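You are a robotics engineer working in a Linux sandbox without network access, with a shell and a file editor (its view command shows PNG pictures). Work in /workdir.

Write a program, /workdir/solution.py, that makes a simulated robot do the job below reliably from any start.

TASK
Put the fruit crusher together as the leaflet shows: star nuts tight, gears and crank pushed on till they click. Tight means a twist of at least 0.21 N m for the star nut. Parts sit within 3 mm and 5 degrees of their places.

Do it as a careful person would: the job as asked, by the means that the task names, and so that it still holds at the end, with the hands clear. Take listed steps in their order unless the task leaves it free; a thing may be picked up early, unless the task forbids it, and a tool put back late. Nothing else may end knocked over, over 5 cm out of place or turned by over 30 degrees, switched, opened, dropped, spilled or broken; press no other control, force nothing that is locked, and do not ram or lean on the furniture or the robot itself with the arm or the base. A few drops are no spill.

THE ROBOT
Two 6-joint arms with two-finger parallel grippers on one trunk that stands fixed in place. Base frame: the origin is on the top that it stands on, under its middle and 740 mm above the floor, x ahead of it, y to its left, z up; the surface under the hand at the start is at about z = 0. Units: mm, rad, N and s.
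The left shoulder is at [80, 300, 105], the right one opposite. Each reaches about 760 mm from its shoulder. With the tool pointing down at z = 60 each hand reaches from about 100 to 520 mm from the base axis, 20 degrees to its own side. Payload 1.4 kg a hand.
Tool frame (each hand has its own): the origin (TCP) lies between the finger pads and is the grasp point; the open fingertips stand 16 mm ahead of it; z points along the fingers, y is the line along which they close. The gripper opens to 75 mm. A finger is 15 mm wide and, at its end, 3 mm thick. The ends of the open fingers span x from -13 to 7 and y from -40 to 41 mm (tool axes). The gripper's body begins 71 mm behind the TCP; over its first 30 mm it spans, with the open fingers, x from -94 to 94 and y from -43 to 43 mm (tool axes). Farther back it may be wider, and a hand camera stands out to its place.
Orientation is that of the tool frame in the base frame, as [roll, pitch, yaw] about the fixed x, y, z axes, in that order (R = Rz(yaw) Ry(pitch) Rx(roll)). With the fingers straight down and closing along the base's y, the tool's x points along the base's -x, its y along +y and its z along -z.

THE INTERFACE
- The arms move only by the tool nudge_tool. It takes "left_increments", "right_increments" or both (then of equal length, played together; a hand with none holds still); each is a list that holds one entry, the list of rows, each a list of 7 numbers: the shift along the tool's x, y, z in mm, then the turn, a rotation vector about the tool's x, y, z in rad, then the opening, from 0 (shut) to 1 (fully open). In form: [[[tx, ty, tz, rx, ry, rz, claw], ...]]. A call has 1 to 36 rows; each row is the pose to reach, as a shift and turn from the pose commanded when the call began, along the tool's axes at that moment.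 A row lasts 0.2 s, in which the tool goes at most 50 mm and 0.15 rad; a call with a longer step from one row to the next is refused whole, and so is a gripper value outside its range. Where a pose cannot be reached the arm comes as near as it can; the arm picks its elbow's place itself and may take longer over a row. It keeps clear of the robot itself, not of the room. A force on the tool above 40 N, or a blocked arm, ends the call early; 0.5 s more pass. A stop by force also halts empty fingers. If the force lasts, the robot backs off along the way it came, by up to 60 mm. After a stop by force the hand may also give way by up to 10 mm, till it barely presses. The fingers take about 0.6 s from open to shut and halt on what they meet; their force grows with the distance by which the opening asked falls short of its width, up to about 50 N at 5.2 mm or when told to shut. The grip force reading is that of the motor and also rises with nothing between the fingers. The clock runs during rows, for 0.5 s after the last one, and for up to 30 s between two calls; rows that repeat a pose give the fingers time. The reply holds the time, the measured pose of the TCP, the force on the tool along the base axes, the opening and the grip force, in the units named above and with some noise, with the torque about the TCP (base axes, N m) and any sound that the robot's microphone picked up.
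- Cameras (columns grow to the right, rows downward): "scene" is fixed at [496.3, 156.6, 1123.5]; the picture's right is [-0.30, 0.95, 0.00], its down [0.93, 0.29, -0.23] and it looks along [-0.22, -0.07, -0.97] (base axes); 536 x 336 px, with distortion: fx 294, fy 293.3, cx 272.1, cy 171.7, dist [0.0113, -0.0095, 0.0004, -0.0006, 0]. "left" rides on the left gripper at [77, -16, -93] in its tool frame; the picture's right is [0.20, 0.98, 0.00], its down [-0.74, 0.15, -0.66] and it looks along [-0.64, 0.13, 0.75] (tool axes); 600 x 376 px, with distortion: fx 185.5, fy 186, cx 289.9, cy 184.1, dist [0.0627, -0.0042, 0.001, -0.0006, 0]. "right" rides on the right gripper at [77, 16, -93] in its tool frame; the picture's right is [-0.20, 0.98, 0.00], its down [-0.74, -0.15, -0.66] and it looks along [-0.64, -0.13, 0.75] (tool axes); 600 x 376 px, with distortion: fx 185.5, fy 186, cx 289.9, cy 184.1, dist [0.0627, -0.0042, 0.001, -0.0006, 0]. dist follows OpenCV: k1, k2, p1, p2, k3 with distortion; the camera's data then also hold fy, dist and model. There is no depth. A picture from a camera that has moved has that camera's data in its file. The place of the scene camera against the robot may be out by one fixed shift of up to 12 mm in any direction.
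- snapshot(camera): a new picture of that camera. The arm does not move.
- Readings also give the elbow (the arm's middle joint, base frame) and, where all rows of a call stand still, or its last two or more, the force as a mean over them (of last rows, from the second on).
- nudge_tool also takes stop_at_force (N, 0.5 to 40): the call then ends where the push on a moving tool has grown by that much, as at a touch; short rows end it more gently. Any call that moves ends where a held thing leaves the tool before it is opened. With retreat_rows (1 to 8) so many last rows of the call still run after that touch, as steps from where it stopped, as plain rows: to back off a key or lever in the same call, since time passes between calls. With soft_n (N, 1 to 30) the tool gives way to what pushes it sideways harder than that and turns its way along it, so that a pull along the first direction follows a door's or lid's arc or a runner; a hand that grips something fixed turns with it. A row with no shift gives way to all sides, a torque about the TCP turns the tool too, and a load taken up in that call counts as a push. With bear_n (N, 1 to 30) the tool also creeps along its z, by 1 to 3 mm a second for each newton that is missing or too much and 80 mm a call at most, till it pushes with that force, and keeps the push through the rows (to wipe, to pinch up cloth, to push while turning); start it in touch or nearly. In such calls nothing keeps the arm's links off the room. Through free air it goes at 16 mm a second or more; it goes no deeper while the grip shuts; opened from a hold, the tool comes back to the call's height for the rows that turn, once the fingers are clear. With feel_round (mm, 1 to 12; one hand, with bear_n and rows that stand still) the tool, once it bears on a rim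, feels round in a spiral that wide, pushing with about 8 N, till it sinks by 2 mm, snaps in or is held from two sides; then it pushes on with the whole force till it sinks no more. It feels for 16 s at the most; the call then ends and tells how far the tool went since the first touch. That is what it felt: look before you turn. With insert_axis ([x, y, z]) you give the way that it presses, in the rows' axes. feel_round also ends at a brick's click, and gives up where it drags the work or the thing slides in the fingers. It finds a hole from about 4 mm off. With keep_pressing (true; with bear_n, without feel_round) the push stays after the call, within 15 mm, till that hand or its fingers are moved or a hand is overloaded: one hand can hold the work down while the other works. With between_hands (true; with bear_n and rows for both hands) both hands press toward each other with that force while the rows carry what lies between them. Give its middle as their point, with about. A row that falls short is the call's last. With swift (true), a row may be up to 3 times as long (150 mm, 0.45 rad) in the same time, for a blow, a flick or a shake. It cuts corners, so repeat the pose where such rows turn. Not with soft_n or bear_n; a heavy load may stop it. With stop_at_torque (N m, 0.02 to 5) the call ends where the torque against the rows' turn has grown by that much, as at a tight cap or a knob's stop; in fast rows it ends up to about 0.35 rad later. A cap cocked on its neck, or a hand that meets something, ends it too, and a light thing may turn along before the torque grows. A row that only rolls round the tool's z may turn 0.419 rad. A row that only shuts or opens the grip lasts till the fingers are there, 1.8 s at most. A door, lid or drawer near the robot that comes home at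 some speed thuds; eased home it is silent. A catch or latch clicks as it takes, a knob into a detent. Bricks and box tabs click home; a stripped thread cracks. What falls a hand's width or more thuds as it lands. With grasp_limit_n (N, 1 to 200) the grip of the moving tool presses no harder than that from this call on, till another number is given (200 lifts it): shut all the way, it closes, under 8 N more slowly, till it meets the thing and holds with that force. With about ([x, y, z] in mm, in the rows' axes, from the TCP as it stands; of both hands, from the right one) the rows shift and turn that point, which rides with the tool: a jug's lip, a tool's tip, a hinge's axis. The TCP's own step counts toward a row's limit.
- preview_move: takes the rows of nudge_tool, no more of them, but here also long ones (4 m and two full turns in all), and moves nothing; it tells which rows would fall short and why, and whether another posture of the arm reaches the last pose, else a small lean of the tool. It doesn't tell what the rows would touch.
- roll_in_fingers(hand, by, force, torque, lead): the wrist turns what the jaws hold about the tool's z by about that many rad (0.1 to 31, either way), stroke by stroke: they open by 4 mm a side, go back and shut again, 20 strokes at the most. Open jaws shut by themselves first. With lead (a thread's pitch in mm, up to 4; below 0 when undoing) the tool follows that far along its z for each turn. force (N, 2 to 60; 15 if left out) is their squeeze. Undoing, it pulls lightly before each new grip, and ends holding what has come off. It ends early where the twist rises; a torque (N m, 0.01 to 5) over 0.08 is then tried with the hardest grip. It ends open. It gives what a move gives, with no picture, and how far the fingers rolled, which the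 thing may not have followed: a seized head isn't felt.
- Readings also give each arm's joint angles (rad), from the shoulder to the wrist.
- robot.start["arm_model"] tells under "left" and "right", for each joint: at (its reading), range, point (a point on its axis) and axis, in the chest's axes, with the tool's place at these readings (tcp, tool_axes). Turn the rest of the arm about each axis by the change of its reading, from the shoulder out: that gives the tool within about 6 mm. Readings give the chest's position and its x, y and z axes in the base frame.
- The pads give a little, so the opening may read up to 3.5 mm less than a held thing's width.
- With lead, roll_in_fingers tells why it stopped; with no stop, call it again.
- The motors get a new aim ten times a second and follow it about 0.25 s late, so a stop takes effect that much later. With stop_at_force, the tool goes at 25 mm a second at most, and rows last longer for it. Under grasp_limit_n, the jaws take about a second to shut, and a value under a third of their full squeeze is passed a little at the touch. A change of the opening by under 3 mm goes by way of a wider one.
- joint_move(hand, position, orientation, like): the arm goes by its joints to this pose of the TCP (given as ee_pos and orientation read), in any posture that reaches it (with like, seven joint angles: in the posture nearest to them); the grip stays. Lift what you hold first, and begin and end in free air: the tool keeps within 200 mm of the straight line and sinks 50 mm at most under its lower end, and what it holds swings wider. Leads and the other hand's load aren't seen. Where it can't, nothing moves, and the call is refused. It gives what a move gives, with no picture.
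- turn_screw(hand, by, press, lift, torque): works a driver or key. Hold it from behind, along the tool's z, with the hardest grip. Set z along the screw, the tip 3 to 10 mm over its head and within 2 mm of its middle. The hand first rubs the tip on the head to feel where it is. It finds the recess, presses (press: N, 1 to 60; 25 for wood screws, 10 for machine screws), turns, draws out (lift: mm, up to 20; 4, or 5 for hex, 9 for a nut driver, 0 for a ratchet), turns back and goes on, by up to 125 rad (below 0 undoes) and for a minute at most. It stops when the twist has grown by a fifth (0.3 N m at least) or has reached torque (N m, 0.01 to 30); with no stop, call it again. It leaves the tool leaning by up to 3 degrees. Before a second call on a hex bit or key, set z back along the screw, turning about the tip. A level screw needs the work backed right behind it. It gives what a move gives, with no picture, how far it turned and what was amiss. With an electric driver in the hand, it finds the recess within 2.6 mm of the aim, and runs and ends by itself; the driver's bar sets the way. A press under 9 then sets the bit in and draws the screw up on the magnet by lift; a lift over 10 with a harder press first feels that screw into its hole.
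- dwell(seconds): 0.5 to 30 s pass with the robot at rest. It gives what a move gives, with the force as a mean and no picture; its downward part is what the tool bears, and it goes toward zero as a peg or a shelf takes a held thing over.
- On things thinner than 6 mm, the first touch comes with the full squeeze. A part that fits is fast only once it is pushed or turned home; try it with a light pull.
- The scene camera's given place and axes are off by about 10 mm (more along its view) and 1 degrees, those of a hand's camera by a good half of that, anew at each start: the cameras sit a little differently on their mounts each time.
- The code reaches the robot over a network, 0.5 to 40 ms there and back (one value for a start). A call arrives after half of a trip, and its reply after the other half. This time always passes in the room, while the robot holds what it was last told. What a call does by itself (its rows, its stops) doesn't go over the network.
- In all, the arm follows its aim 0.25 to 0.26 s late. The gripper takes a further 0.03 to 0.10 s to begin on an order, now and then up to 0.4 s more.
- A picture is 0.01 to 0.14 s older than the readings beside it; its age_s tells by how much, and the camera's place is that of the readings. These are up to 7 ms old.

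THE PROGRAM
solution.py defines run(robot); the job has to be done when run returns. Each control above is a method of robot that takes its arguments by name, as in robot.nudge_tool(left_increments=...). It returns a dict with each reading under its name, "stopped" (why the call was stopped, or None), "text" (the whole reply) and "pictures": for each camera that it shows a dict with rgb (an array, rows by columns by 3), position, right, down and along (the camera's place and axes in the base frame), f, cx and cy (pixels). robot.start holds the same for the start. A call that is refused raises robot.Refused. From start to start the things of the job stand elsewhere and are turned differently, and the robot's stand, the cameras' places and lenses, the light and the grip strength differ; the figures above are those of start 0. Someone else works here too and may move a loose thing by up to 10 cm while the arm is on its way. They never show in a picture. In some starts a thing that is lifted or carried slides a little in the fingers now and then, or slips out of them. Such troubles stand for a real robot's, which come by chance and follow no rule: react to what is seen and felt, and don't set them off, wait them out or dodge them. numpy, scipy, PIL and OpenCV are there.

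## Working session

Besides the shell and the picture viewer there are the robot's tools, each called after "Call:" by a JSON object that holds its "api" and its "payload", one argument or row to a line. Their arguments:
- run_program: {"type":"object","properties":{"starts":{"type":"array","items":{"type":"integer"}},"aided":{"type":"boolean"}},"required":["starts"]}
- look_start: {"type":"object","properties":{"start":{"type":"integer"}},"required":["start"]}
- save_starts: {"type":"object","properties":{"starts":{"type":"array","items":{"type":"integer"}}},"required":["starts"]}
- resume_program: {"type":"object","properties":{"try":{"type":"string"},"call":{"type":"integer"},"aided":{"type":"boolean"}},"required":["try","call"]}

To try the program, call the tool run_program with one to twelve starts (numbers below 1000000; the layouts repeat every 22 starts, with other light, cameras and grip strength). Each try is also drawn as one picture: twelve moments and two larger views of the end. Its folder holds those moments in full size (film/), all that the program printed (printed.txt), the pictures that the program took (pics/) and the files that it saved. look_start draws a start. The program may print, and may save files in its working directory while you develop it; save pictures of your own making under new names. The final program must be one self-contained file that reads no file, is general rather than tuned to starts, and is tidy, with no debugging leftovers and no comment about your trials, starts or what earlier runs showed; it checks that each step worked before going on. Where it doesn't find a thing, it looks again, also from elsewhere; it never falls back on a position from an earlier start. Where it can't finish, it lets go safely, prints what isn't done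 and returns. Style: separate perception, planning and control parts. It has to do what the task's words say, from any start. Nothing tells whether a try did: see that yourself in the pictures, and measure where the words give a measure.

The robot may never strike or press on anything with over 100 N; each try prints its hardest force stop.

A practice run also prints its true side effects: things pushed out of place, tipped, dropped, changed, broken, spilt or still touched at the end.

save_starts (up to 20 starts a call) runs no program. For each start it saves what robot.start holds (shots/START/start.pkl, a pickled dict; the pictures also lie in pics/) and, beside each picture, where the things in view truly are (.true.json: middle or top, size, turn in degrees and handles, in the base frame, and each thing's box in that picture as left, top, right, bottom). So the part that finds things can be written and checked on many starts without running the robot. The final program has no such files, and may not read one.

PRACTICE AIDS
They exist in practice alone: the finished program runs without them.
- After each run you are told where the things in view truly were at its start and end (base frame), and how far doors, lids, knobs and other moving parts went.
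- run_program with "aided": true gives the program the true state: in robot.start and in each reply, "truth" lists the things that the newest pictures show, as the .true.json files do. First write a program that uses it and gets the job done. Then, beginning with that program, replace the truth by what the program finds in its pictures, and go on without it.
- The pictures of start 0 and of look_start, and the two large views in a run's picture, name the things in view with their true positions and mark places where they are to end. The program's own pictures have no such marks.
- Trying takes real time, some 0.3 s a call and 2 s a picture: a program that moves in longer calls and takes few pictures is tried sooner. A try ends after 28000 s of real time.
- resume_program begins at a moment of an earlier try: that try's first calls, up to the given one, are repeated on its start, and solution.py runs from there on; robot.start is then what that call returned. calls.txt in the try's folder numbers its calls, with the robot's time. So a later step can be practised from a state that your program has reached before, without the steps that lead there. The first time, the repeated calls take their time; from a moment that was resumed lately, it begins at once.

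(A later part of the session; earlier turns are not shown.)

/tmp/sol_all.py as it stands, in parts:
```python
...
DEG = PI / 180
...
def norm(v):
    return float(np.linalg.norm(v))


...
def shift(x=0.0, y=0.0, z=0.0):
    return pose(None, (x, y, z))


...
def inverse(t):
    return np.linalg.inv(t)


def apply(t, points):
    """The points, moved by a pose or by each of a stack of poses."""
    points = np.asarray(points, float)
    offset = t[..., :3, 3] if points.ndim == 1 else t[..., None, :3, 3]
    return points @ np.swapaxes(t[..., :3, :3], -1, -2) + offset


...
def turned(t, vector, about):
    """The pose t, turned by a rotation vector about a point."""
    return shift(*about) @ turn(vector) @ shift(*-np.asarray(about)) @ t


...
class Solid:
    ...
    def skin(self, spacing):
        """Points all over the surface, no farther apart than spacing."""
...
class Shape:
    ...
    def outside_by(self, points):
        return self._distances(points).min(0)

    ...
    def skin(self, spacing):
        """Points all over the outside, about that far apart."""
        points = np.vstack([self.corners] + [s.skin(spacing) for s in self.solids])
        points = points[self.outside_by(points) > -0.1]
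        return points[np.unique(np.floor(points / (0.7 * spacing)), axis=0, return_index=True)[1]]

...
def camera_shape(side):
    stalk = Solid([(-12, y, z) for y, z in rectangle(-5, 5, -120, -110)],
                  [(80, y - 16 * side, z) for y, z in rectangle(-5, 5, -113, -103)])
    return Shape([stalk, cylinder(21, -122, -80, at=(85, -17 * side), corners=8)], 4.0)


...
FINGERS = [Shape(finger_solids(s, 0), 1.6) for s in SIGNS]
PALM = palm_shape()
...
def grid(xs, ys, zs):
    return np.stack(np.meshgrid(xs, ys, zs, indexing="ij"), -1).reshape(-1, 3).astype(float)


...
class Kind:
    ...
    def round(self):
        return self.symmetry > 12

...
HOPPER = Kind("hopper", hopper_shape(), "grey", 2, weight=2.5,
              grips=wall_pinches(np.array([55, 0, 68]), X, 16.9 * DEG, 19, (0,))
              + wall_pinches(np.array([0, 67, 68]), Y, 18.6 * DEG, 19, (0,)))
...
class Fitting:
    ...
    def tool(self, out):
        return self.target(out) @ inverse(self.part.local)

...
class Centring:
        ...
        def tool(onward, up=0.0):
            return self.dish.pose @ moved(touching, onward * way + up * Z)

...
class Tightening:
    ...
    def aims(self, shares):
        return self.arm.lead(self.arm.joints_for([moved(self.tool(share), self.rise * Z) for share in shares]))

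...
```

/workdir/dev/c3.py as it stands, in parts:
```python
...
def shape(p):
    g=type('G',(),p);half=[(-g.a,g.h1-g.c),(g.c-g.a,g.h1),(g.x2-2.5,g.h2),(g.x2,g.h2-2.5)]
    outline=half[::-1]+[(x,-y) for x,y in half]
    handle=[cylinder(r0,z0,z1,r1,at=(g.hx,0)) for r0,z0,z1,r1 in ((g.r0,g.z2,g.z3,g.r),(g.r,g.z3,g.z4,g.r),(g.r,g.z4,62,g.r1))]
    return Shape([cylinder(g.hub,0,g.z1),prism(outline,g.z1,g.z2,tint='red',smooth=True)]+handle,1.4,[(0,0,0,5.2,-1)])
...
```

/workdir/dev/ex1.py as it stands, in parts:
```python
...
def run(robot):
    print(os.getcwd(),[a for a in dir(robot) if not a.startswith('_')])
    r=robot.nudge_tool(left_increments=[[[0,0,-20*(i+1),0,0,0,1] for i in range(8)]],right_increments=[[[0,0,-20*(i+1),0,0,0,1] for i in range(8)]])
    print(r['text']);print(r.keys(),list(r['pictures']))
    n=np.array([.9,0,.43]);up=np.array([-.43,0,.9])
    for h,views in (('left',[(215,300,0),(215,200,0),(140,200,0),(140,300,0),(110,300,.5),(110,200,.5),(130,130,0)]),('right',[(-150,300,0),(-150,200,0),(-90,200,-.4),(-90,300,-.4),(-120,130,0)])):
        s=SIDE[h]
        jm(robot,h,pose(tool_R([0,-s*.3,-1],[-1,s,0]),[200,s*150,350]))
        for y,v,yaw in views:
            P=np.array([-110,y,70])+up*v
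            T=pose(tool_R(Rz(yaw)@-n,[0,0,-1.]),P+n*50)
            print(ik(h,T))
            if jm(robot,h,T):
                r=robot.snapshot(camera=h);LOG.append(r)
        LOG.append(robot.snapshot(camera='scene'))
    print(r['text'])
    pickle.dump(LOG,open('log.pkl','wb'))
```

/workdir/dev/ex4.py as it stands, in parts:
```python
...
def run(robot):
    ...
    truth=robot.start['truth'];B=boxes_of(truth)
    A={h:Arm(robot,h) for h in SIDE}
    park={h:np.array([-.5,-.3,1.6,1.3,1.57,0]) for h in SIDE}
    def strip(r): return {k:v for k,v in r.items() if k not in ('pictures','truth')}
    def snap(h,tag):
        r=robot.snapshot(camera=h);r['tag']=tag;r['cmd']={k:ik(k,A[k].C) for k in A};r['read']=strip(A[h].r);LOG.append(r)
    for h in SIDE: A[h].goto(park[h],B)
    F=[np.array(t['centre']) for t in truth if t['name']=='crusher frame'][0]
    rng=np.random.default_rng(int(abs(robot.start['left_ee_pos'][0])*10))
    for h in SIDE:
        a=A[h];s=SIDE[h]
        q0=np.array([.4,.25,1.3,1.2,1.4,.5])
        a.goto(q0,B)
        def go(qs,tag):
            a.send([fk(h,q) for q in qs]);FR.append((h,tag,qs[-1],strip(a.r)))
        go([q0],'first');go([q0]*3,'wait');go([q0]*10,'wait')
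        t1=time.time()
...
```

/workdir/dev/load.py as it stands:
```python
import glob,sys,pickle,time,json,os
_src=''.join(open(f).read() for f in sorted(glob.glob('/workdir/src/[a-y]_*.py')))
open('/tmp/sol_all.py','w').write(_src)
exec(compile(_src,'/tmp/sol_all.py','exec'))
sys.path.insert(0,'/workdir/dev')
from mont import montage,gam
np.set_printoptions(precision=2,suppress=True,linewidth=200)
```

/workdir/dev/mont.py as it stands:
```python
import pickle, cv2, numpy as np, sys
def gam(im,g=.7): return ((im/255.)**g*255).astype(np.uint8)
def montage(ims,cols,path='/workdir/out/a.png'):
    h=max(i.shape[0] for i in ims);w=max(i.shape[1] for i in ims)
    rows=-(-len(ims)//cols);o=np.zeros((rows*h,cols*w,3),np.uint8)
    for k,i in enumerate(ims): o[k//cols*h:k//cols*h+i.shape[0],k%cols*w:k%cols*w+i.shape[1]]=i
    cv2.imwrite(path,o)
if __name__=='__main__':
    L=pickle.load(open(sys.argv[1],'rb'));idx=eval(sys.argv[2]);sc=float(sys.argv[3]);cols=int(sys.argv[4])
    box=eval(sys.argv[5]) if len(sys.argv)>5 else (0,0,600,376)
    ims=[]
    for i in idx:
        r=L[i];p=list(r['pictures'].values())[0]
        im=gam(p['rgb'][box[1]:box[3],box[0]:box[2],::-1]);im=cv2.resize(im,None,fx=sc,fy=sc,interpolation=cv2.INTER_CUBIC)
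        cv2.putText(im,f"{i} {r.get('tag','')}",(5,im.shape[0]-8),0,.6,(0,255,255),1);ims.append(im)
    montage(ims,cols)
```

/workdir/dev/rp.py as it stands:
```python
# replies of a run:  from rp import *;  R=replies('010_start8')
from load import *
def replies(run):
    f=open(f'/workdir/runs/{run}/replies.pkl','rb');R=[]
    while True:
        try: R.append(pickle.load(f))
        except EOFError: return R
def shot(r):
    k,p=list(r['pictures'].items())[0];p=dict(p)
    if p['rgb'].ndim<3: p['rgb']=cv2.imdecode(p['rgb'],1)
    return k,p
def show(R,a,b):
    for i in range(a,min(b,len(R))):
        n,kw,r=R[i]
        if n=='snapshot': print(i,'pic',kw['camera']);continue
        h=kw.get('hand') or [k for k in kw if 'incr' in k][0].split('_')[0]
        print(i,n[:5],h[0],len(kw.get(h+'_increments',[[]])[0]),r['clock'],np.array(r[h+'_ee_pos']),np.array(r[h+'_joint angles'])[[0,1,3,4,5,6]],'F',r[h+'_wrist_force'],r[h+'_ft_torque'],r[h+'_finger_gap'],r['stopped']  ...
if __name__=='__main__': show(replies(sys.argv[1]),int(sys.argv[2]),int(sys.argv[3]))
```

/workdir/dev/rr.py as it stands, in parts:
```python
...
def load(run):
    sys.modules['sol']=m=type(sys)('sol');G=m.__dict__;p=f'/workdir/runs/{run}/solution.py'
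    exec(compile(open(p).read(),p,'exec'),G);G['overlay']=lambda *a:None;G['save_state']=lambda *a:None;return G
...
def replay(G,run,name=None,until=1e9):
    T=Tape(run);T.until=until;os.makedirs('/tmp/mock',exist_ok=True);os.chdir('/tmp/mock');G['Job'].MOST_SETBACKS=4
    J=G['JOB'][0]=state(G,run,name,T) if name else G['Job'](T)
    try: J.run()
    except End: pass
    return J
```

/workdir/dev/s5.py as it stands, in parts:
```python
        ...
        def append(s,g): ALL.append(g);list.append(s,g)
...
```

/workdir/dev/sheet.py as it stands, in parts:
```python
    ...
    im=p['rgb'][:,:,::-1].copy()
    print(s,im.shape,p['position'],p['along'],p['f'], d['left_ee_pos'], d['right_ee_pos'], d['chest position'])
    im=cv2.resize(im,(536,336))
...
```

View /workdir/out/a.png

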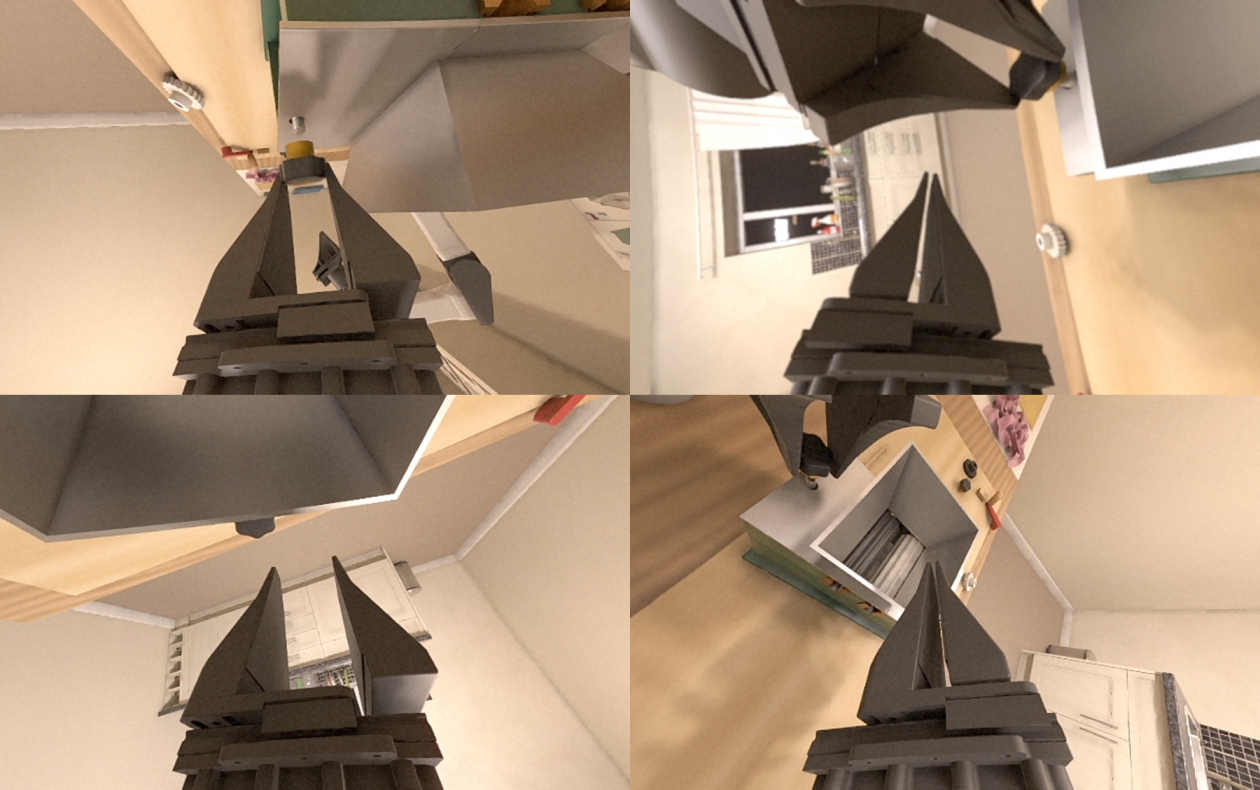

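```bash
cd /workdir/dev; cat > /tmp/q.py <<'E'
from rp import *
R=replies('023_start26')
for i in (605,607,610,611,612,613,614,615,616,617):
    r=R[i][2];print(i,r['left_ee_pos'],r['left_wrist_force'],r['left_ft_torque'],'|',r['right_ee_pos'],r['right_wrist_force'],r['right_ft_torque'],r['right_elbow'],r['right_joint angles'])
print(np.array(R[612][1]['right_increments'][0]).round(2))
print(R[612][2]['text'][:700])
E
cp /tmp/q.py q.py; python q.py; cat /tmp/b3.txt
```

```text
605 [430.1, 21.4, 207.0] [-1.1, 1.4, 2.6] [0.06, 0.03, 0.03] | [390.3, -48.9, 163.0] [1.2, 1.7, 1.7] [-0.06, 0.05, -0.05] [187.9, -238.9, 339.1] [0.443, 0.478, 0.0, 1.147, 1.4, 0.801, -1.353]
607 [430.0, 21.4, 206.9] [0.8, -0.6, 2.4] [0.06, 0.01, 0.0] | [389.3, -48.1, 161.4] [5.9, 1.8, 1.4] [-0.06, -0.01, 0.08] [184.0, -241.0, 341.9] [0.445, 0.459, 0.0, 1.183, 1.36, 0.799, -1.321]
610 [429.9, 21.2, 206.6] [-0.1, 1.6, 2.8] [0.07, 0.0, -0.03] | [388.4, -47.4, 163.4] [-4.5, -1.2, -2.8] [-0.08, -0.02, -0.05] [186.0, -240.0, 341.0] [0.445, 0.469, 0.0, 1.164, 1.382, 0.789, -1.33]
611 [429.8, 21.2, 206.5] [-0.1, 1.2, 1.9] [0.1, 0.05, 0.02] | [388.8, -48.2, 153.8] [7.4, 3.7, 4.1] [-0.25, 0.32, 0.05] [185.1, -240.1, 341.0] [0.445, 0.466, 0.0, 1.204, 1.347, 0.796, -1.323]
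612 [429.7, 21.1, 206.2] [0.7, 1.0, 1.9] [0.11, 0.03, 0.04] | [365.7, -59.5, 150.6] [6.0, -13.8, 7.7] [0.98, 1.61, 2.87] [91.0, -282.1, 368.9] [0.529, 0.059, 0.0, 1.763, 0.73, 1.121, -0.503]
613 [429.6, 21.1, 206.1] [0.5, 0.7, 2.2] [0.08, 0.04, 0.0] | [365.3, -60.1, 151.0] [7.4, 1.0, 1.3] [-0.25, 1.4, 0.93] [91.0, -282.1, 368.9] [0.527, 0.058, 0.0, 1.763, 0.735, 1.112, -0.515]
614 [429.5, 21.0, 206.0] [0.5, 0.5, 1.9] [0.11, 0.05, 0.01] | [365.1, -60.6, 151.3] [-0.3, -2.0, -11.2] [0.43, 0.51, 0.49] [91.0, -282.1, 368.9] [0.525, 0.059, 0.0, 1.759, 0.742, 1.112, -0.52]
615 [429.4, 21.0, 205.9] [-0.2, 1.4, 2.1] [0.07, 0.04, -0.01] | [365.1, -60.5, 150.9] [3.9, 1.0, 0.5] [0.08, 0.63, 0.3] [91.0, -282.1, 368.9] [0.525, 0.059, 0.0, 1.759, 0.74, 1.112, -0.52]
616 [429.3, 20.9, 205.8] [0.2, 0.6, 2.2] [0.1, 0.01, 0.01] | [366.3, -65.3, 150.8] [2.3, -2.9, -0.6] [0.16, 0.15, 0.28] [91.0, -282.1, 368.9] [0.515, 0.061, 0.0, 1.754, 0.756, 1.114, -0.534]
617 [429.2, 20.9, 205.6] [0.2, 0.2, 1.4] [0.08, 0.04, 0.0] | [358.0, -87.5, 179.9] [-0.2, 1.8, -2.5] [0.0, -0.09, -0.07] [76.0, -292.2, 368.9] [0.475, -0.007, 0.0, 1.709, 0.88, 1.105, -0.581]
[[1.48 2.03 2.23 0.06 0.02 0.07 0.  ]
 [2.12 2.69 2.86 0.12 0.02 0.13 0.  ]
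 [2.74 3.32 3.48 0.18 0.02 0.2  0.  ]
 [3.34 3.9  4.08 0.25 0.02 0.26 0.  ]
 [3.92 4.44 4.66 0.31 0.02 0.32 0.  ]
 [4.46 4.94 5.19 0.37 0.02 0.39 0.  ]
 [4.97 5.4  5.68 0.43 0.02 0.45 0.  ]
 [5.43 5.8  6.11 0.49 0.02 0.51 0.  ]
 [5.84 6.15 6.48 0.55 0.02 0.57 0.  ]
 [5.84 6.15 6.48 0.55 0.02 0.57 0.  ]]
clock: 1201.2
left_ee_pos: [429.7, 21.1, 206.2]
left_orientation: [-2.002, -0.063, -2.405]
left_wrist_force: [0.7, 1.0, 1.9]
left_ft_torque: [0.11, 0.03, 0.04]
left_finger_gap: 2.9
left_grip_force: 0.0
left_joint angles: [0.417, 0.009, 0.0, 2.054, -0.021, 1.166, 1.443]
left_elbow: [80.2, 291.0, 369.0]
right_ee_pos: [365.7, -59.5, 150.6]
right_orientation: [3.077, 0.723, -1.995]
right_wrist_force: [6.0, -13.8, 7.7]
right_ft_torque: [0.98, 1.61, 2.87]
right_finger_gap: 27.2
right_grip_force: 60.0
right_joint angles: [0.529, 0.059, 0.0, 1.763, 0.73, 1.121, -0.503]
right_elbow: [91.0, -282.1, 368.9]
right joints allow a turn about the tool's z of: [2.443, -1.745]
chest position: [0.2, -0.1, 105.
023_start7 330
```

```bash
cd /workdir/dev; cat > q.py <<'E'
from rr import *
run='023_start26';G=load(run);np.set_printoptions(precision=3,suppress=True,linewidth=200)
_p=G['Arm'].play
def play(A,aims,openings=None,**o):
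    r=_p(A,aims,openings,**o)
    if 1192<r['clock']<1206 and A.hand.name=='right':
        print(r['clock'],'aim',aims[-1],'q',A.hand.motors,'d',aims[-1]-A.hand.motors)
        T=A.hand.tool.pose;W=G['JOB'][0].world
        for n,sh in (('palm',G['PALM']),('cam',A.hand.camera_shape),('f0',0),('f1',1)):
            P=sh.skin(4) if n[0]!='f' else G['apply'](G['shift'](y=(1-2*sh)*A.hand.gap/2),G['FINGERS'][sh].skin(3))
            Q=G['apply'](T,P)
            for t in W.things:
                if t.known and t.kind.name in('hopper','frame'):
                    d=t.shape.outside_by(G['apply'](G['inverse'](t.pose),Q));k=d.argmin()
                    if d[k]<25: print('   ',n,t.kind.name,d[k].round(1),P[k].round(0),Q[k].round(0))
    if r['clock']>1206: raise End
    return r
G['Arm'].play=play
replay(G,run,'8')
E
time python q.py | tail -40
```

```text
    palm hopper 22.1 [  6.  40. -66.] [ 365. -107.  208.]
    f0 frame 21.8 [ 6. 17. 16.] [372. -44. 151.]
    f0 hopper 10.3 [  6.  37. -49.] [364. -94. 196.]
    f1 frame 21.9 [  6. -13.  16.] [401. -36. 151.]
1198.7 aim [ 0.438  0.457  1.232  1.334  0.787 -1.336] q [ 0.445  0.466  1.204  1.347  0.796 -1.323] d [-0.006 -0.009  0.028 -0.013 -0.009 -0.013]
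    palm hopper 12.9 [  6.  40. -66.] [ 365. -107.  199.]
    cam hopper 23.3 [  34.    6. -106.] [ 410. -145.  208.]
    f0 frame 12.0 [ 6. 13. 16.] [376. -44. 141.]
    f0 hopper 9.0 [  0.  40. -55.] [362. -96. 195.]
    f1 frame 11.9 [  6. -13.  16.] [401. -37. 141.]
    f1 hopper 20.6 [  6. -17.  16.] [405. -36. 141.]
1201.2 aim [ 0.555  0.082  1.783  0.622  1.224 -0.359] q [ 0.529  0.059  1.763  0.73   1.121 -0.503] d [ 0.025  0.022  0.02  -0.108  0.103  0.144]
    palm hopper 14.1 [  6. -25. -66.] [ 371. -116.  200.]
    f0 frame 24.1 [ 6. 13. 16.] [357. -49. 141.]
    f0 hopper -1.1 [  6.  16. -25.] [344. -74. 171.]
    f1 frame 13.3 [  6. -13.  16.] [381. -59. 141.]
    f1 hopper 12.4 [  6. -18. -63.] [ 365. -111.  198.]
1202.3 aim [ 0.529  0.055  1.762  0.727  1.12  -0.503] q [ 0.526  0.058  1.763  0.735  1.112 -0.515] d [ 0.003 -0.003 -0.001 -0.008  0.007  0.012]
    palm hopper 14.4 [  6. -25. -66.] [ 371. -116.  200.]
    f0 frame 24.5 [ 6. 13. 16.] [356. -50. 142.]
    f0 hopper -1.1 [-12.  22. -12.] [346. -53. 174.]
    f1 frame 13.7 [  6. -13.  16.] [380. -59. 141.]
    f1 hopper 12.3 [  6. -18. -61.] [ 366. -110.  197.]
1203.7 aim [ 0.531  0.042  1.724  0.766  1.118 -0.509] q [ 0.525  0.059  1.759  0.742  1.112 -0.52 ] d [ 0.005 -0.017 -0.034  0.025  0.006  0.011]
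    palm hopper 14.6 [  6. -29. -66.] [ 375. -118.  201.]
    f0 frame 24.5 [ 6. 13. 16.] [356. -50. 142.]
    f0 hopper -1.2 [ -6.  16. -25.] [347. -67. 180.]
    f1 frame 14.0 [  3. -17.  16.] [384. -60. 143.]
    f1 hopper 12.4 [  6. -18. -61.] [ 366. -111.  197.]
1204.6 aim [ 0.525  0.055  1.757  0.739  1.111 -0.52 ] q [ 0.525  0.06   1.76   0.74   1.112 -0.52 ] d [-0.    -0.004 -0.002 -0.002 -0.001 -0.   ]
    palm hopper 14.4 [  6. -29. -66.] [ 375. -118.  200.]
    f0 frame 24.3 [ 6. 13. 16.] [356. -50. 141.]
    f0 hopper -1.2 [ -4.  16. -25.] [347. -69. 178.]
    f1 frame 13.8 [  3. -17.  16.] [384. -59. 143.]
    f1 hopper 12.5 [  6. -18. -61.] [ 366. -111.  197.]
1205.7 aim [ 0.525  0.055  1.757  0.739  1.111 -0.52 ] q [ 0.515  0.061  1.754  0.756  1.114 -0.534] d [ 0.01  -0.006  0.003 -0.018 -0.003  0.014]
    palm hopper 14.6 [  6. -32. -66.] [ 380. -124.  201.]
    f0 hopper -1.2 [-13.  26.  -8.] [345. -53. 172.]
    f1 frame 15.6 [  1. -18.  16.] [387. -63. 144.]
    f1 hopper 12.8 [  6. -25. -63.] [ 374. -119.  199.]
real	0m42.424s
user	0m50.768s
sys	0m0.273s
```

```bash
cd /workdir/dev; cat > q.py <<'E'
from rr import *
run='023_start26';G=load(run);np.set_printoptions(precision=1,suppress=True,linewidth=200)
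_p=G['Arm'].play
def play(A,aims,openings=None,**o):
    r=_p(A,aims,openings,**o)
    if 1198<r['clock']<1199 and A.hand.name=='right':
        W=G['JOB'][0].world
        pickle.dump((A.hand.tool.pose,A.hand.gap,A.hand.held.pose,[(t.kind.name,t.pose) for t in W.things if t.known]),open('/tmp/n26.pkl','wb'));raise End
    return r
G['Arm'].play=play
replay(G,run,'8')
E
python q.py | tail -1; cat > q2.py <<'E'
from load import *
np.set_printoptions(precision=1,suppress=True,linewidth=200)
T,gap,N,things=pickle.load(open('/tmp/n26.pkl','rb'));H=dict(things)['hopper']
for a in range(0,50,5):
    U=turned(T,-a*DEG*Z,N[:3,3]);B=inverse(H)@U;out=[a]
    for n,P,r in (('palm',PALM.skin(4),0),('f0',apply(shift(y=gap/2),FINGERS[0].skin(2)),0),('twin',grid(-5,np.arange(-20,21),-68),20),('cap',grid(-83,np.arange(-20,21),-68),20),('cam',camera_shape(-1).skin(3),0)):
        S=HOPPER.shape.skin(1.5);from scipy.spatial import cKDTree
        d=cKDTree(S).query(apply(B,P))[0]-r;k=d.argmin();out+=[n,round(d[k],1),P[k]]
    print(*out)
E
python q2.py; cat /tmp/b3.txt
```

```text
0 palm 19.5 [  6.  46. -71.] f0 14.0 [  5.8  38.9 -52.6] twin 19.4 [ -5.  20. -68.] cap 58.9 [-83.  20. -68.] cam 62.8 [ 69.6  32.4 -80. ]
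5 palm 16.2 [  6.  40. -66.] f0 9.8 [  5.8  39.2 -53.4] twin 15.9 [ -5.  20. -68.] cap 59.0 [-83.  20. -68.] cam 57.0 [ 68.5  29.9 -80. ]
10 palm 13.7 [  6.  40. -66.] f0 5.8 [  5.8  38.5 -51.5] twin 12.6 [ -5.  20. -68.] cap 59.1 [-83.  20. -68.] cam 51.6 [ 67.4  27.3 -80. ]
15 palm 12.9 [  6.  40. -66.] f0 2.4 [  5.8  37.7 -49.7] twin 9.6 [ -5.  20. -68.] cap 59.2 [-83.  20. -68.] cam 46.4 [ 66.4  24.7 -80. ]
20 palm 12.9 [  6.   36.2 -66. ] f0 0.7 [  4.1  36.1 -45.8] twin 7.0 [ -5.  20. -68.] cap 59.4 [-83.  20. -68.] cam 41.5 [ 64.2  19.6 -80. ]
25 palm 12.8 [  6.   32.4 -66. ] f0 0.3 [  4.1  36.1 -45.8] twin 4.9 [ -5.  20. -68.] cap 59.6 [-83.  20. -68.] cam 36.9 [ 63.2  17.  -80. ]
30 palm 12.8 [  6.   28.6 -66. ] f0 0.3 [  5.8  34.7 -42.3] twin 3.4 [ -5.  20. -68.] cap 59.9 [-83.  20. -68.] cam 33.1 [ 63.2  17.  -80. ]
35 palm 12.8 [  6.   24.8 -66. ] f0 0.3 [ -1.9  33.9 -40.4] twin 2.4 [ -5.  20. -68.] cap 60.2 [-83.  20. -68.] cam 29.3 [ 63.2  17.  -80. ]
40 palm 12.8 [  6.  21. -66.] f0 0.1 [  5.8  24.6 -47.9] twin 2.0 [ -5.  20. -68.] cap 60.6 [-83.  20. -68.] cam 24.3 [ 69.6  32.4 -80. ]
45 palm 12.7 [  6.   17.1 -66. ] f0 0.2 [ -4.5  32.7 -37.7] twin 1.9 [ -5.  19. -68.] cap 61.0 [-83.  20. -68.] cam 17.9 [ 69.6  32.4 -80. ]
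023_start7 330
023_start15 216
```

```bash
cd /workdir; cat src/b_solids.py; grep -n "skin(\|HAND_HULL\|PALM\|\.bodies(" src/*.py | grep -v "^src/b_"
```

```text
# ======================================================================
# Shapes: every thing is a union of convex solids
# ======================================================================

class Solid:
    """The convex solid between two polygons with equally many corners.

    A smooth one shows no edges along its side; crispness weighs its edges in a fit.
    """

    def __init__(self, first, second, tint=None, smooth=False, crispness=1.0):
        a, b, n = np.array(first, float), np.array(second, float), len(first)
        self.first, self.second, self.tint, self.crispness = a, b, tint, crispness
        self.corners = np.vstack([a, b])
        a_next, b_next = np.roll(a, -1, 0), np.roll(b, -1, 0)
        normals = unit(np.vstack([np.cross(b_next - a, b - a_next),
                                  np.cross(a - a[0], a_next - a[0]).sum(0),
                                  np.cross(b - b[0], b_next - b[0]).sum(0)]))
        middles = np.vstack([(a + a_next + b + b_next) / 4, a.mean(0), b.mean(0)])
        self.normals = normals * np.sign(((middles - self.corners.mean(0)) * normals).sum(1))[:, None]
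        self.offsets = (self.normals * middles).sum(1)
        side = np.arange(n)
        self.starts, self.ends = np.vstack([a, b, a]), np.vstack([a_next, b_next, b])
        self.faces = np.vstack([np.c_[side, side * 0 + n], np.c_[side, side * 0 + n + 1], np.c_[side, side - 1] % n])
        self.sharp = np.r_[np.ones(2 * n, bool), np.full(n, not smooth)]

    def skin(self, spacing):
        """Points all over the surface, no farther apart than spacing."""
        def patch(p, q, r, s):
            u = np.linspace(0, 1, int(max(norm(q - p), norm(s - r)) / spacing) + 2)[:, None, None]
            v = np.linspace(0, 1, int(max(norm(r - p), norm(s - q)) / spacing) + 2)[:, None]
            return ((p + u * (q - p)) * (1 - v) + (r + u * (s - r)) * v).reshape(-1, 3)

        a, b = self.first, self.second
        sides = [patch(a[i - 1], a[i], b[i - 1], b[i]) for i in range(len(a))]
        caps = [patch(c[i], c[i + 1], c[-1 - i], c[-2 - i]) for c in (a, b) for i in range((len(a) - 1) // 2)]
        return np.vstack(sides + caps)


def prism(outline, z0, z1, top=None, **look):
    top = outline if top is None else top
    return Solid(np.c_[outline, np.full(len(outline), z0)], np.c_[top, np.full(len(top), z1)], **look)


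def rectangle(x0, x1, y0, y1):
    return np.array([[x0, y0], [x1, y0], [x1, y1], [x0, y1]], float)


def rounded(half_x, half_y, radius):
    return np.array([np.array([sx * (half_x - radius), sy * (half_y - radius)]) + radius * heading(a)[:2]
                     for k, (sx, sy) in enumerate(((1, 1), (-1, 1), (-1, -1), (1, -1)))
                     for a in (k + np.array([0, 0.5, 1])) * PI / 2])


def box(x0, x1, y0, y1, z0, z1, **look):
    return prism(rectangle(x0, x1, y0, y1), z0, z1, **look)


def circle(radius, corners):
    a = np.arange(corners) * 2 * PI / corners
    return 2 * radius / (1 + math.cos(PI / corners)) * np.c_[np.cos(a), np.sin(a)]


def cylinder(radius, z0, z1, top_radius=None, at=(0, 0), corners=16, **look):
    return prism(circle(radius, corners) + at, z0, z1, circle(top_radius or radius, corners) + at,
                 smooth=True, **look)


def walls(inner, outer, z0, z1, inner_top=None, outer_top=None, **look):
    """The solids that fill the space between two closed outlines."""
    inner_top = inner if inner_top is None else inner_top
    outer_top = outer if outer_top is None else outer_top
    return [prism([inner[i - 1], inner[i], outer[i], outer[i - 1]], z0, z1,
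                  [inner_top[i - 1], inner_top[i], outer_top[i], outer_top[i - 1]], **look)
            for i in range(len(inner))]


@dataclass
class Edges:
    """Points along edges, with the normals of the two faces that meet at each."""
    points: np.ndarray
    directions: np.ndarray
    normals: np.ndarray
    lengths: np.ndarray
    sharp: np.ndarray
    crispness: np.ndarray
    tints: np.ndarray

    def __getitem__(self, which):
        return Edges(*(values[which] for values in vars(self).values()))

    @staticmethod
    def joined(parts):
        return Edges(*(np.concatenate(values) for values in zip(*(vars(p).values() for p in parts))))

    @staticmethod
    def of_solid(solid, spacing):
        spans = solid.ends - solid.starts
        lengths = np.linalg.norm(spans, axis=1)
        counts = np.maximum(np.round(lengths / spacing), 1).astype(int)
        edge = np.repeat(np.arange(len(spans)), counts)
        fraction = np.concatenate([(np.arange(n) + 0.5) / n for n in counts])
        return Edges(solid.starts[edge] + fraction[:, None] * spans[edge], unit(spans)[edge],
                     solid.normals[solid.faces][edge], (lengths / counts)[edge], solid.sharp[edge],
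                     np.full(len(edge), solid.crispness), np.full(len(edge), TINTS.index(solid.tint)))

    @staticmethod
    def of_hole(x, y, z, radius, facing):
        """The rim of a hole in a face that looks along +z or -z."""
        a = np.arange(16) * PI / 8
        return Edges(np.c_[x + radius * np.cos(a), y + radius * np.sin(a), np.full(16, z)],
                     np.c_[-np.sin(a), np.cos(a), 0 * a], np.tile(facing * Z, (16, 2, 1)),
                     np.full(16, radius * PI / 8), np.ones(16, bool), np.ones(16), np.zeros(16, int))


TINTS = [None, "green", "brass", "white", "black", "red", "grey", "board"]


class Shape:
    """Solids and holes, with edge points for fitting and skin points for clearance."""

    def __init__(self, solids, spacing, holes=()):
        self.solids, self.spacing, self.holes = solids, spacing, holes
        self.corners = np.vstack([s.corners for s in solids])
        self.low, self.high = self.corners.min(0), self.corners.max(0)
        self.middle = (self.low + self.high) / 2
        self.radius = np.linalg.norm(self.corners - self.middle, axis=1).max()
        self.planes = [np.array([np.c_[s.normals, -s.offsets] for s in solids if len(s.normals) == n], np.float32)
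                       for n in sorted({len(s.normals) for s in solids})]

    def _distances(self, points):
        """For each solid, a lower bound of each point's distance to it; below zero inside."""
        columns = np.vstack([points.T, np.ones(len(points))]).astype(np.float32)
        return np.vstack([(planes.reshape(-1, 4) @ columns).reshape(*planes.shape[:2], -1).max(1)
                          for planes in self.planes])

    def outside_by(self, points):
        return self._distances(points).min(0)

    def edges(self):
        """All edges but those that are buried, or are only a seam in a flat face."""
        edges = Edges.joined([Edges.of_solid(s, self.spacing) for s in self.solids])
        first, across = edges.normals[:, 0], np.cross(edges.directions, edges.normals[:, 0])
        filled = sum(self.outside_by(edges.points + 0.2 * (math.cos(a) * first + math.sin(a) * across)) < 1e-3
                     for a in (np.arange(16) + 0.5) * PI / 8)
        alone = (self._distances(edges.points) < 0.05).sum(0) == 1
        creases = edges[(filled < 15) & (alone | (np.abs(filled - 8) > 1))]
        return Edges.joined([creases] + [Edges.of_hole(*hole) for hole in self.holes])

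    @functools.cache
    def skin(self, spacing):
        """Points all over the outside, about that far apart."""
        points = np.vstack([self.corners] + [s.skin(spacing) for s in self.solids])
        points = points[self.outside_by(points) > -0.1]
        return points[np.unique(np.floor(points / (0.7 * spacing)), axis=0, return_index=True)[1]]

    def hides(self, eye, points, margin):
        """Which points lie behind the shape, grown by margin, as seen from the eye."""
        rays = points - eye
        along = np.clip(rays @ (self.middle - eye) / (rays * rays).sum(1), 0, 1)
        near = np.linalg.norm(eye + along[:, None] * rays - self.middle, axis=1) < self.radius + 2 * abs(margin)
        if near.any():
            columns, hit = rays[near].T.astype(np.float32), False
            for planes in self.planes:
                rate = (planes[..., :3].reshape(-1, 3) @ columns).reshape(*planes.shape[:2], -1) + np.float32(1e-7)
                crossing = (margin - planes @ np.append(eye, 1)).astype(np.float32)[..., None] / rate
                enters = np.where(rate < 0, crossing, 0).max(1)
                leaves = np.where(rate > 0, crossing, 1).min(1)
                hit = hit | (np.maximum(enters, 0) < np.minimum(leaves, 1)).any(0)
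            near[near] = hit
        return near

    def edges_seen_from(self, eye):
        """The edges that are in sight, and which of them lie on an outline."""
        edges = self.edges
        facing = np.einsum("nkj,nj->nk", edges.normals, eye - edges.points) > 0
        outline = facing[:, 0] != facing[:, 1]
        index = np.flatnonzero(outline | (edges.sharp & facing[:, 0]))
        index = index[~self.hides(eye, edges.points[index], -0.08)]
        return edges[index], outline[index]


src/c_models.py:130:PALM = palm_shape()
src/g_world.py:38:        points = apply(inverse(large.pose) @ small.pose, small.shape.skin(small.shape.radius / 8))
src/g_world.py:76:        return (self.fingers(tool, self.gap) + [(PALM, tool), (self.camera_shape, tool)]
src/i_eyes.py:21:                          for hand in self.world.hands for shape, placed in hand.bodies()]
src/i_eyes.py:28:        bodies = hand.bodies()[:3] + self.world.other(hand).bodies()
src/i_eyes.py:35:        return picture.covers + [(shape, back @ placed) for shape, placed in self.world.bodies(but)]
src/j_finding.py:91:        for shape, placed in self.world.bodies():
src/j_finding.py:167:        qualities = view_quality(np.array([other.pose for other in self.album]), spot, self.world.bodies())
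src/k_space.py:10:HAND_HULL = np.vstack([PALM.corners, grid((-76, 6), (-48, 48), -60.7), PAD + 20 * Y, PAD - 20 * Y])
src/k_space.py:14:def hand_skin(shape, fine):
src/k_space.py:17:        return shape.skin(20)
src/k_space.py:18:    points = shape.skin(12)
src/k_space.py:19:    return np.vstack([points[points[:, 2] < -15], shape.skin(4)[shape.skin(4)[:, 2] > -15]]) if shape in FINGERS else points
src/k_space.py:33:        self.other_arm = world.other(hand).bodies() if other_arm else []
src/k_space.py:59:        parts = hand.fingers(np.eye(4), gap) + [(PALM, np.eye(4)), (hand.camera_shape, np.eye(4))]
src/k_space.py:60:        skin = [apply(placed, hand_skin(shape, fine)) for shape, placed in parts]
src/k_space.py:61:        skin += [apply(held.local, held.shape.skin(15))] if held else []
src/l_plans.py:29:        lowest = space.height(apply(tools, np.vstack([HAND_HULL, hand.camera_shape.corners[8::2]]))).min(-1)
src/l_plans.py:279:    tips = np.vstack([apply(placed, finger.skin(1.6)) for finger, placed in world.hands[0].fingers(np.eye(4), SHUT)])
src/l_plans.py:354:    costs[(rays[:, 2] < 0) | ~in_the_open(space.world.bodies(but=thing) + space.other_arm, point, point + rays)] = np.inf
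src/l_plans.py:376:            blinds = [(shape, placed) for shape, placed in world.bodies() if norm(placed[:3, 3] - point) < 2.5 * shape.radius]
src/n_handling.py:67:        space.add(body for motors in path for body in hand.bodies(motors))
```

```bash
cd /workdir/dev; cat /tmp/b3.txt; cat > b4.py <<'E'
from load import *
from scipy.spatial import cKDTree
KS={k.name:k for k in globals().values() if isinstance(k,Kind)}
np.set_printoptions(precision=1,suppress=True,linewidth=200)
TR={n:cKDTree(k.shape.skin(1.5 if n!='board' else 5)) for n,k in KS.items() if n!='board'}
for f in sorted(glob.glob('/tmp/all_*.pkl')):
  for c in pickle.load(open(f,'rb')):
    T=c['tool']
    for n,x in (('twin',-5),('cap',-83)):
        P=apply(T,grid(x,np.arange(-20,21,2),-68));res=[(P[:,2].min()-20-(12 if 165<P[:,0].mean()<495 else 0),'ground')]
        for name,placed in c['things']:
            if name!='board' and norm(apply(placed,KS[name].shape.middle)-P.mean(0))<KS[name].shape.radius+50:
                res.append((TR[name].query(apply(inverse(placed),P))[0].min()-20,name))
        d,w=min(res)
        if d<3: print(f[9:-4],c['t'],c['hand'],c['held'],n,round(d,1),w,'F',c['F'],'M',c['M'],'z',T[:3,2])
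E
python b4.py
```

```text
023_start7 330
023_start15 216
023_start17 492
023_start15 210.7 left None cap 1.6 frame F [-1.4 -1.   5.1] M [-0.3  0.1  0. ] z [ 0. -0. -1.]
023_start15 211.7 left None cap 0.8 frame F [-2.2  1.5  6. ] M [-0.5  0.1 -0.1] z [ 0. -0. -1.]
023_start15 212.6 left None cap 0.5 frame F [-1.7 -0.3  6.1] M [-0.4  0.  -0.2] z [ 0. -0. -1.]
023_start15 213.6 left None cap 0.5 frame F [-1.9  2.8  5.2] M [-0.5  0.1 -0.1] z [ 0. -0. -1.]
023_start15 214.7 left None cap 1.3 frame F [-1.7  6.   1.8] M [-0.5  0.1 -0.1] z [ 0.  0. -1.]
023_start15 248.4 left None cap 2.8 frame F [ 1.8 -3.9  6.3] M [-0.3  0.2  0.1] z [ 0. -0. -1.]
023_start15 249.3 left None cap 0.1 frame F [-1.5 -0.8  5.4] M [-0.3  0.1 -0. ] z [ 0. -0. -1.]
023_start15 250.2 left None cap -0.1 frame F [-1.2  1.7  5.5] M [-0.6  0.1  0. ] z [ 0. -0. -1.]
023_start15 251.2 left None cap -0.1 frame F [-0.3  1.   6.6] M [-0.6  0.2 -0.1] z [ 0. -0. -1.]
023_start15 252.3 left None cap 0.3 frame F [-1.9  5.9  2.5] M [-0.5  0.1 -0.1] z [ 0.  0. -1.]
023_start15 282.7 left None cap 2.6 frame F [2. 0. 9.] M [-0.5  0.1 -0.1] z [ 0.  0. -1.]
023_start15 284.5 left None cap 2.7 frame F [ 1.2 -4.5  3.5] M [-0.1  0.1  0. ] z [ 0. -0. -1.]
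023_start15 285.4 left None cap 1.8 frame F [ 0.5 -1.3  5.7] M [-0.2  0.1  0. ] z [ 0. -0. -1.]
023_start15 286.4 left None cap 1.1 frame F [-1.6  0.9  6. ] M [-0.5  0.1  0. ] z [ 0. -0. -1.]
023_start15 287.3 left None cap 0.7 frame F [-2.7  2.6  5.5] M [-0.5  0.1 -0.1] z [ 0. -0. -1.]
023_start15 288.2 left None cap 1.2 frame F [-1.   1.   6.7] M [-0.4  0.2  0. ] z [ 0. -0. -1.]
023_start15 289.4 left None cap 1.4 frame F [-2.4  5.7  1.1] M [-0.4 -0.  -0.1] z [ 0.  0. -1.]
023_start15 320.2 left None cap 2.4 frame F [ 2.4 -2.6  8. ] M [-0.5  0.2  0. ] z [ 0.  0. -1.]
023_start15 321.7 left None cap 2.8 frame F [ 2.6 -3.8  4.1] M [-0.1  0.1  0. ] z [ 0. -0. -1.]
023_start15 322.7 left None cap 2.4 frame F [ 0.7 -3.5  6.6] M [-0.2  0.1  0. ] z [ 0. -0. -1.]
023_start15 323.6 left None cap 1.6 frame F [-0.5 -2.7  8.2] M [-0.4  0.1 -0.1] z [ 0. -0. -1.]
023_start15 324.6 left None cap 1.0 frame F [-1.2 -1.7  7. ] M [-0.4  0.1 -0.1] z [ 0. -0. -1.]
023_start15 325.5 left None cap -0.4 frame F [-1.5  0.4  6.1] M [-0.3  0.1 -0. ] z [ 0. -0. -1.]
023_start15 326.6 left None cap 0.5 frame F [-0.3  6.   1.7] M [-0.4  0.1 -0.1] z [ 0.  0. -1.]
023_start17 216.9 left None cap 1.4 frame F [ 1.1 -2.6  5.3] M [-0.2  0.   0.1] z [ 0. -0. -1.]
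023_start17 217.8 left None cap 0.7 frame F [ 0.3 -1.6  7. ] M [-0.4 -0.  -0.1] z [-0. -0. -1.]
023_start17 218.7 left None cap 0.8 frame F [-0.2 -2.   7.1] M [-0.4  0.  -0.1] z [-0. -0. -1.]
023_start17 219.7 left None cap 0.4 frame F [-2.   2.   4.8] M [-0.4  0.1 -0.1] z [-0. -0. -1.]
023_start17 220.8 left None cap 0.8 frame F [-3.7  6.7  1.8] M [-0.3 -0.  -0.1] z [-0.  0. -1.]
023_start17 250.9 left None cap 2.9 frame F [ 1.7 -1.4  7.1] M [-0.6 -0.1 -0.1] z [-0. -0. -1.]
023_start17 252.4 left None cap 2.9 frame F [ 2.2 -4.5  2.4] M [-0.1  0.   0. ] z [ 0. -0. -1.]
023_start17 253.3 left None cap 2.1 frame F [ 2.4 -5.4  6.8] M [-0.3  0.   0. ] z [-0. -0. -1.]
023_start17 254.2 left None cap 1.5 frame F [ 1.3 -4.   7.1] M [-0.3  0.  -0.1] z [-0. -0. -1.]
023_start17 255.2 left None cap 1.1 frame F [-2.5 -0.9  6.5] M [-0.4  0.1 -0.1] z [-0. -0. -1.]
023_start17 256.1 left None cap 1.2 frame F [ 1.1 -4.5  9.2] M [-0.4  0.2 -0.1] z [-0. -0. -1.]
023_start17 257.2 left None cap 1.2 frame F [-2.7  5.8  0.9] M [-0.3 -0.  -0.1] z [-0.  0. -1.]
023_start17 287.8 left None cap 3.0 frame F [ 3.5 -2.9  7.4] M [-0.5 -0.  -0.1] z [-0.  0. -1.]
023_start17 289.3 left None cap 2.9 frame F [ 2.3 -4.7  3. ] M [-0.   0.1  0. ] z [ 0. -0. -1.]
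023_start17 290.2 left None cap 2.5 frame F [ 2.2 -5.4  8. ] M [-0.3  0.   0. ] z [ 0. -0. -1.]
023_start17 291.1 left None cap 1.2 frame F [-0.8 -1.6  6.6] M [-0.3  0.1 -0. ] z [-0. -0. -1.]
023_start17 292.1 left None cap 1.3 frame F [ 2.6 -2.7  8.4] M [-0.6  0.1 -0.1] z [-0. -0. -1.]
023_start17 293.0 left None cap 1.2 frame F [0.4 0.1 6.1] M [-0.5  0.2 -0. ] z [-0. -0. -1.]
023_start17 294.1 left None cap 1.0 frame F [-3.   5.4  1.2] M [-0.3  0.1 -0. ] z [-0. -0. -1.]
023_start17 331.0 left None cap 2.4 frame F [ 0.6 -3.   3.1] M [-0.1  0.   0. ] z [-0. -0. -1.]
023_start17 331.9 left None cap 2.2 frame F [ 1.9 -3.6  5.9] M [-0.2 -0.   0. ] z [-0. -0. -1.]
023_start17 332.9 left None cap 1.4 frame F [-0.8 -0.8  6. ] M [-0.3 -0.  -0.1] z [-0. -0. -1.]
023_start17 333.8 left None cap 0.9 frame F [-0.4 -0.4  6.4] M [-0.4  0.1 -0.1] z [-0. -0. -1.]
023_start17 334.7 left None cap 0.9 frame F [-0.6 -1.8  7.3] M [-0.4  0.1 -0.1] z [-0. -0. -1.]
023_start17 335.9 left None cap 1.0 frame F [-4.   6.9  1.6] M [-0.4 -0.  -0.1] z [-0.  0. -1.]
023_start17 366.2 left None cap 3.0 frame F [0.3 1.1 4.7] M [-0.3 -0.  -0. ] z [-0. -0. -1.]
023_start17 368.6 left None cap 1.6 frame F [ 1.3 -4.2  6.4] M [-0.2  0.1  0.1] z [-0. -0. -1.]
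023_start17 369.6 left None cap 1.2 frame F [ 0.5 -2.2  6.7] M [-0.3  0.1  0.1] z [-0. -0. -1.]
023_start17 370.5 left None cap 1.2 frame F [ 0.6 -2.9  7.4] M [-0.3  0.1  0. ] z [-0. -0. -1.]
023_start17 371.4 left None cap 0.7 frame F [-1.2 -0.5  5.4] M [-0.3  0.  -0. ] z [-0. -0. -1.]
023_start17 372.6 left None cap 0.8 frame F [-2.2  6.   1. ] M [-0.3  0.  -0.1] z [-0.  0. -1.]
023_start17 405.3 left None cap 1.0 frame F [-0.6 -0.5  3.8] M [-0.2  0.   0. ] z [-0. -0. -1.]
023_start17 406.2 left None cap 0.4 frame F [-1.1  0.6  5.7] M [-0.4  0.1  0. ] z [-0. -0. -1.]
023_start17 407.2 left None cap 0.3 frame F [-1.9  2.1  5.3] M [-0.5  0.  -0.1] z [-0. -0. -1.]
023_start17 408.1 left None cap 0.3 frame F [-0.6  1.4  5.6] M [-0.4 -0.  -0.1] z [-0. -0. -1.]
023_start17 409.2 left None cap 1.2 frame F [-2.6  5.8  1.3] M [-0.4 -0.  -0.1] z [-0.  0. -1.]
023_start17 439.7 left None cap 2.8 frame F [ 2.6 -2.8  7.8] M [-0.6 -0.  -0.1] z [-0.  0. -1.]
023_start17 442.2 left None cap 2.7 frame F [ 2.1 -8.1  6.8] M [-0.2 -0.1  0. ] z [-0. -0. -1.]
023_start17 443.1 left None cap 2.2 frame F [ 0.9 -3.6  7.3] M [-0.4 -0.1 -0.1] z [-0. -0. -1.]
023_start17 444.0 left None cap 1.5 frame F [-2.1 -1.4  7.1] M [-0.4  0.1 -0.1] z [-0. -0. -1.]
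023_start17 445.0 left None cap 1.2 frame F [ 0.9 -3.1  7.4] M [-0.4 -0.  -0.1] z [-0. -0. -1.]
023_start17 446.1 left None cap 1.3 frame F [-2.6  5.3  0.5] M [-0.3 -0.  -0.1] z [-0.  0. -1.]
023_start17 655.0 right None cap -0.2 ground F [ 0.8 -1.2  3.1] M [-0.7 -0.2 -0.1] z [-0.   0.7 -0.7]
023_start17 656.6 right None cap -0.9 ground F [ 3.5 -7.7  7.1] M [-1.1 -0.2 -0.4] z [-0.   0.7 -0.7]
023_start17 657.5 right None cap -0.9 ground F [ 1.2 -8.6  7.9] M [-1.1 -0.2 -0.5] z [ 0.   0.7 -0.7]
023_start17 658.5 right None cap -1.1 ground F [-2.7 -6.1  8.4] M [-1.1 -0.2 -0.6] z [ 0.   0.7 -0.7]
023_start17 659.4 right None cap -0.9 ground F [-3.3 -5.5  8. ] M [-1.1 -0.1 -0.5] z [ 0.   0.7 -0.7]
023_start17 660.3 right None cap -1.3 ground F [-1.1 -7.9  9.1] M [-1.2 -0.1 -0.6] z [ 0.   0.7 -0.7]
023_start17 661.5 right None cap 0.1 ground F [ 1.2 -0.1 -1.1] M [-0. -0.  0.] z [ 0.   0.7 -0.7]
023_start17 662.6 right None cap 0.1 ground F [-1.  -0.1 -0.3] M [-0. -0.  0.] z [ 0.   0.7 -0.7]
023_start17 669.5 right None cap -0.7 ground F [ 1.3 -2.8  3.7] M [-0.7 -0.2 -0.1] z [-0.   0.7 -0.7]
023_start17 671.1 right None cap -0.7 ground F [ 2.6 -6.7  6.1] M [-0.9 -0.2 -0.3] z [-0.   0.7 -0.7]
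023_start17 672.0 right None cap -1.4 ground F [ 3.7 -8.9  9.6] M [-1.2 -0.2 -0.5] z [-0.   0.7 -0.7]
023_start17 673.0 right None cap -1.4 ground F [ 1.5 -7.2  9.2] M [-1.2 -0.1 -0.5] z [-0.   0.7 -0.7]
023_start17 673.9 right None cap -1.4 ground F [ 2.7 -7.7  9.8] M [-1.2 -0.1 -0.5] z [-0.   0.7 -0.7]
023_start17 674.9 right None cap -1.1 ground F [ 2.5 -8.   9.3] M [-1.2 -0.2 -0.5] z [-0.   0.7 -0.7]
023_start17 676.0 right None cap 0.2 ground F [ 3.3 -2.4  0.2] M [0.  0.1 0. ] z [ 0.   0.7 -0.7]
023_start17 677.1 right None cap 0.1 ground F [ 2.4 -2.3 -1.1] M [0. 0. 0.] z [ 0.   0.7 -0.7]
```

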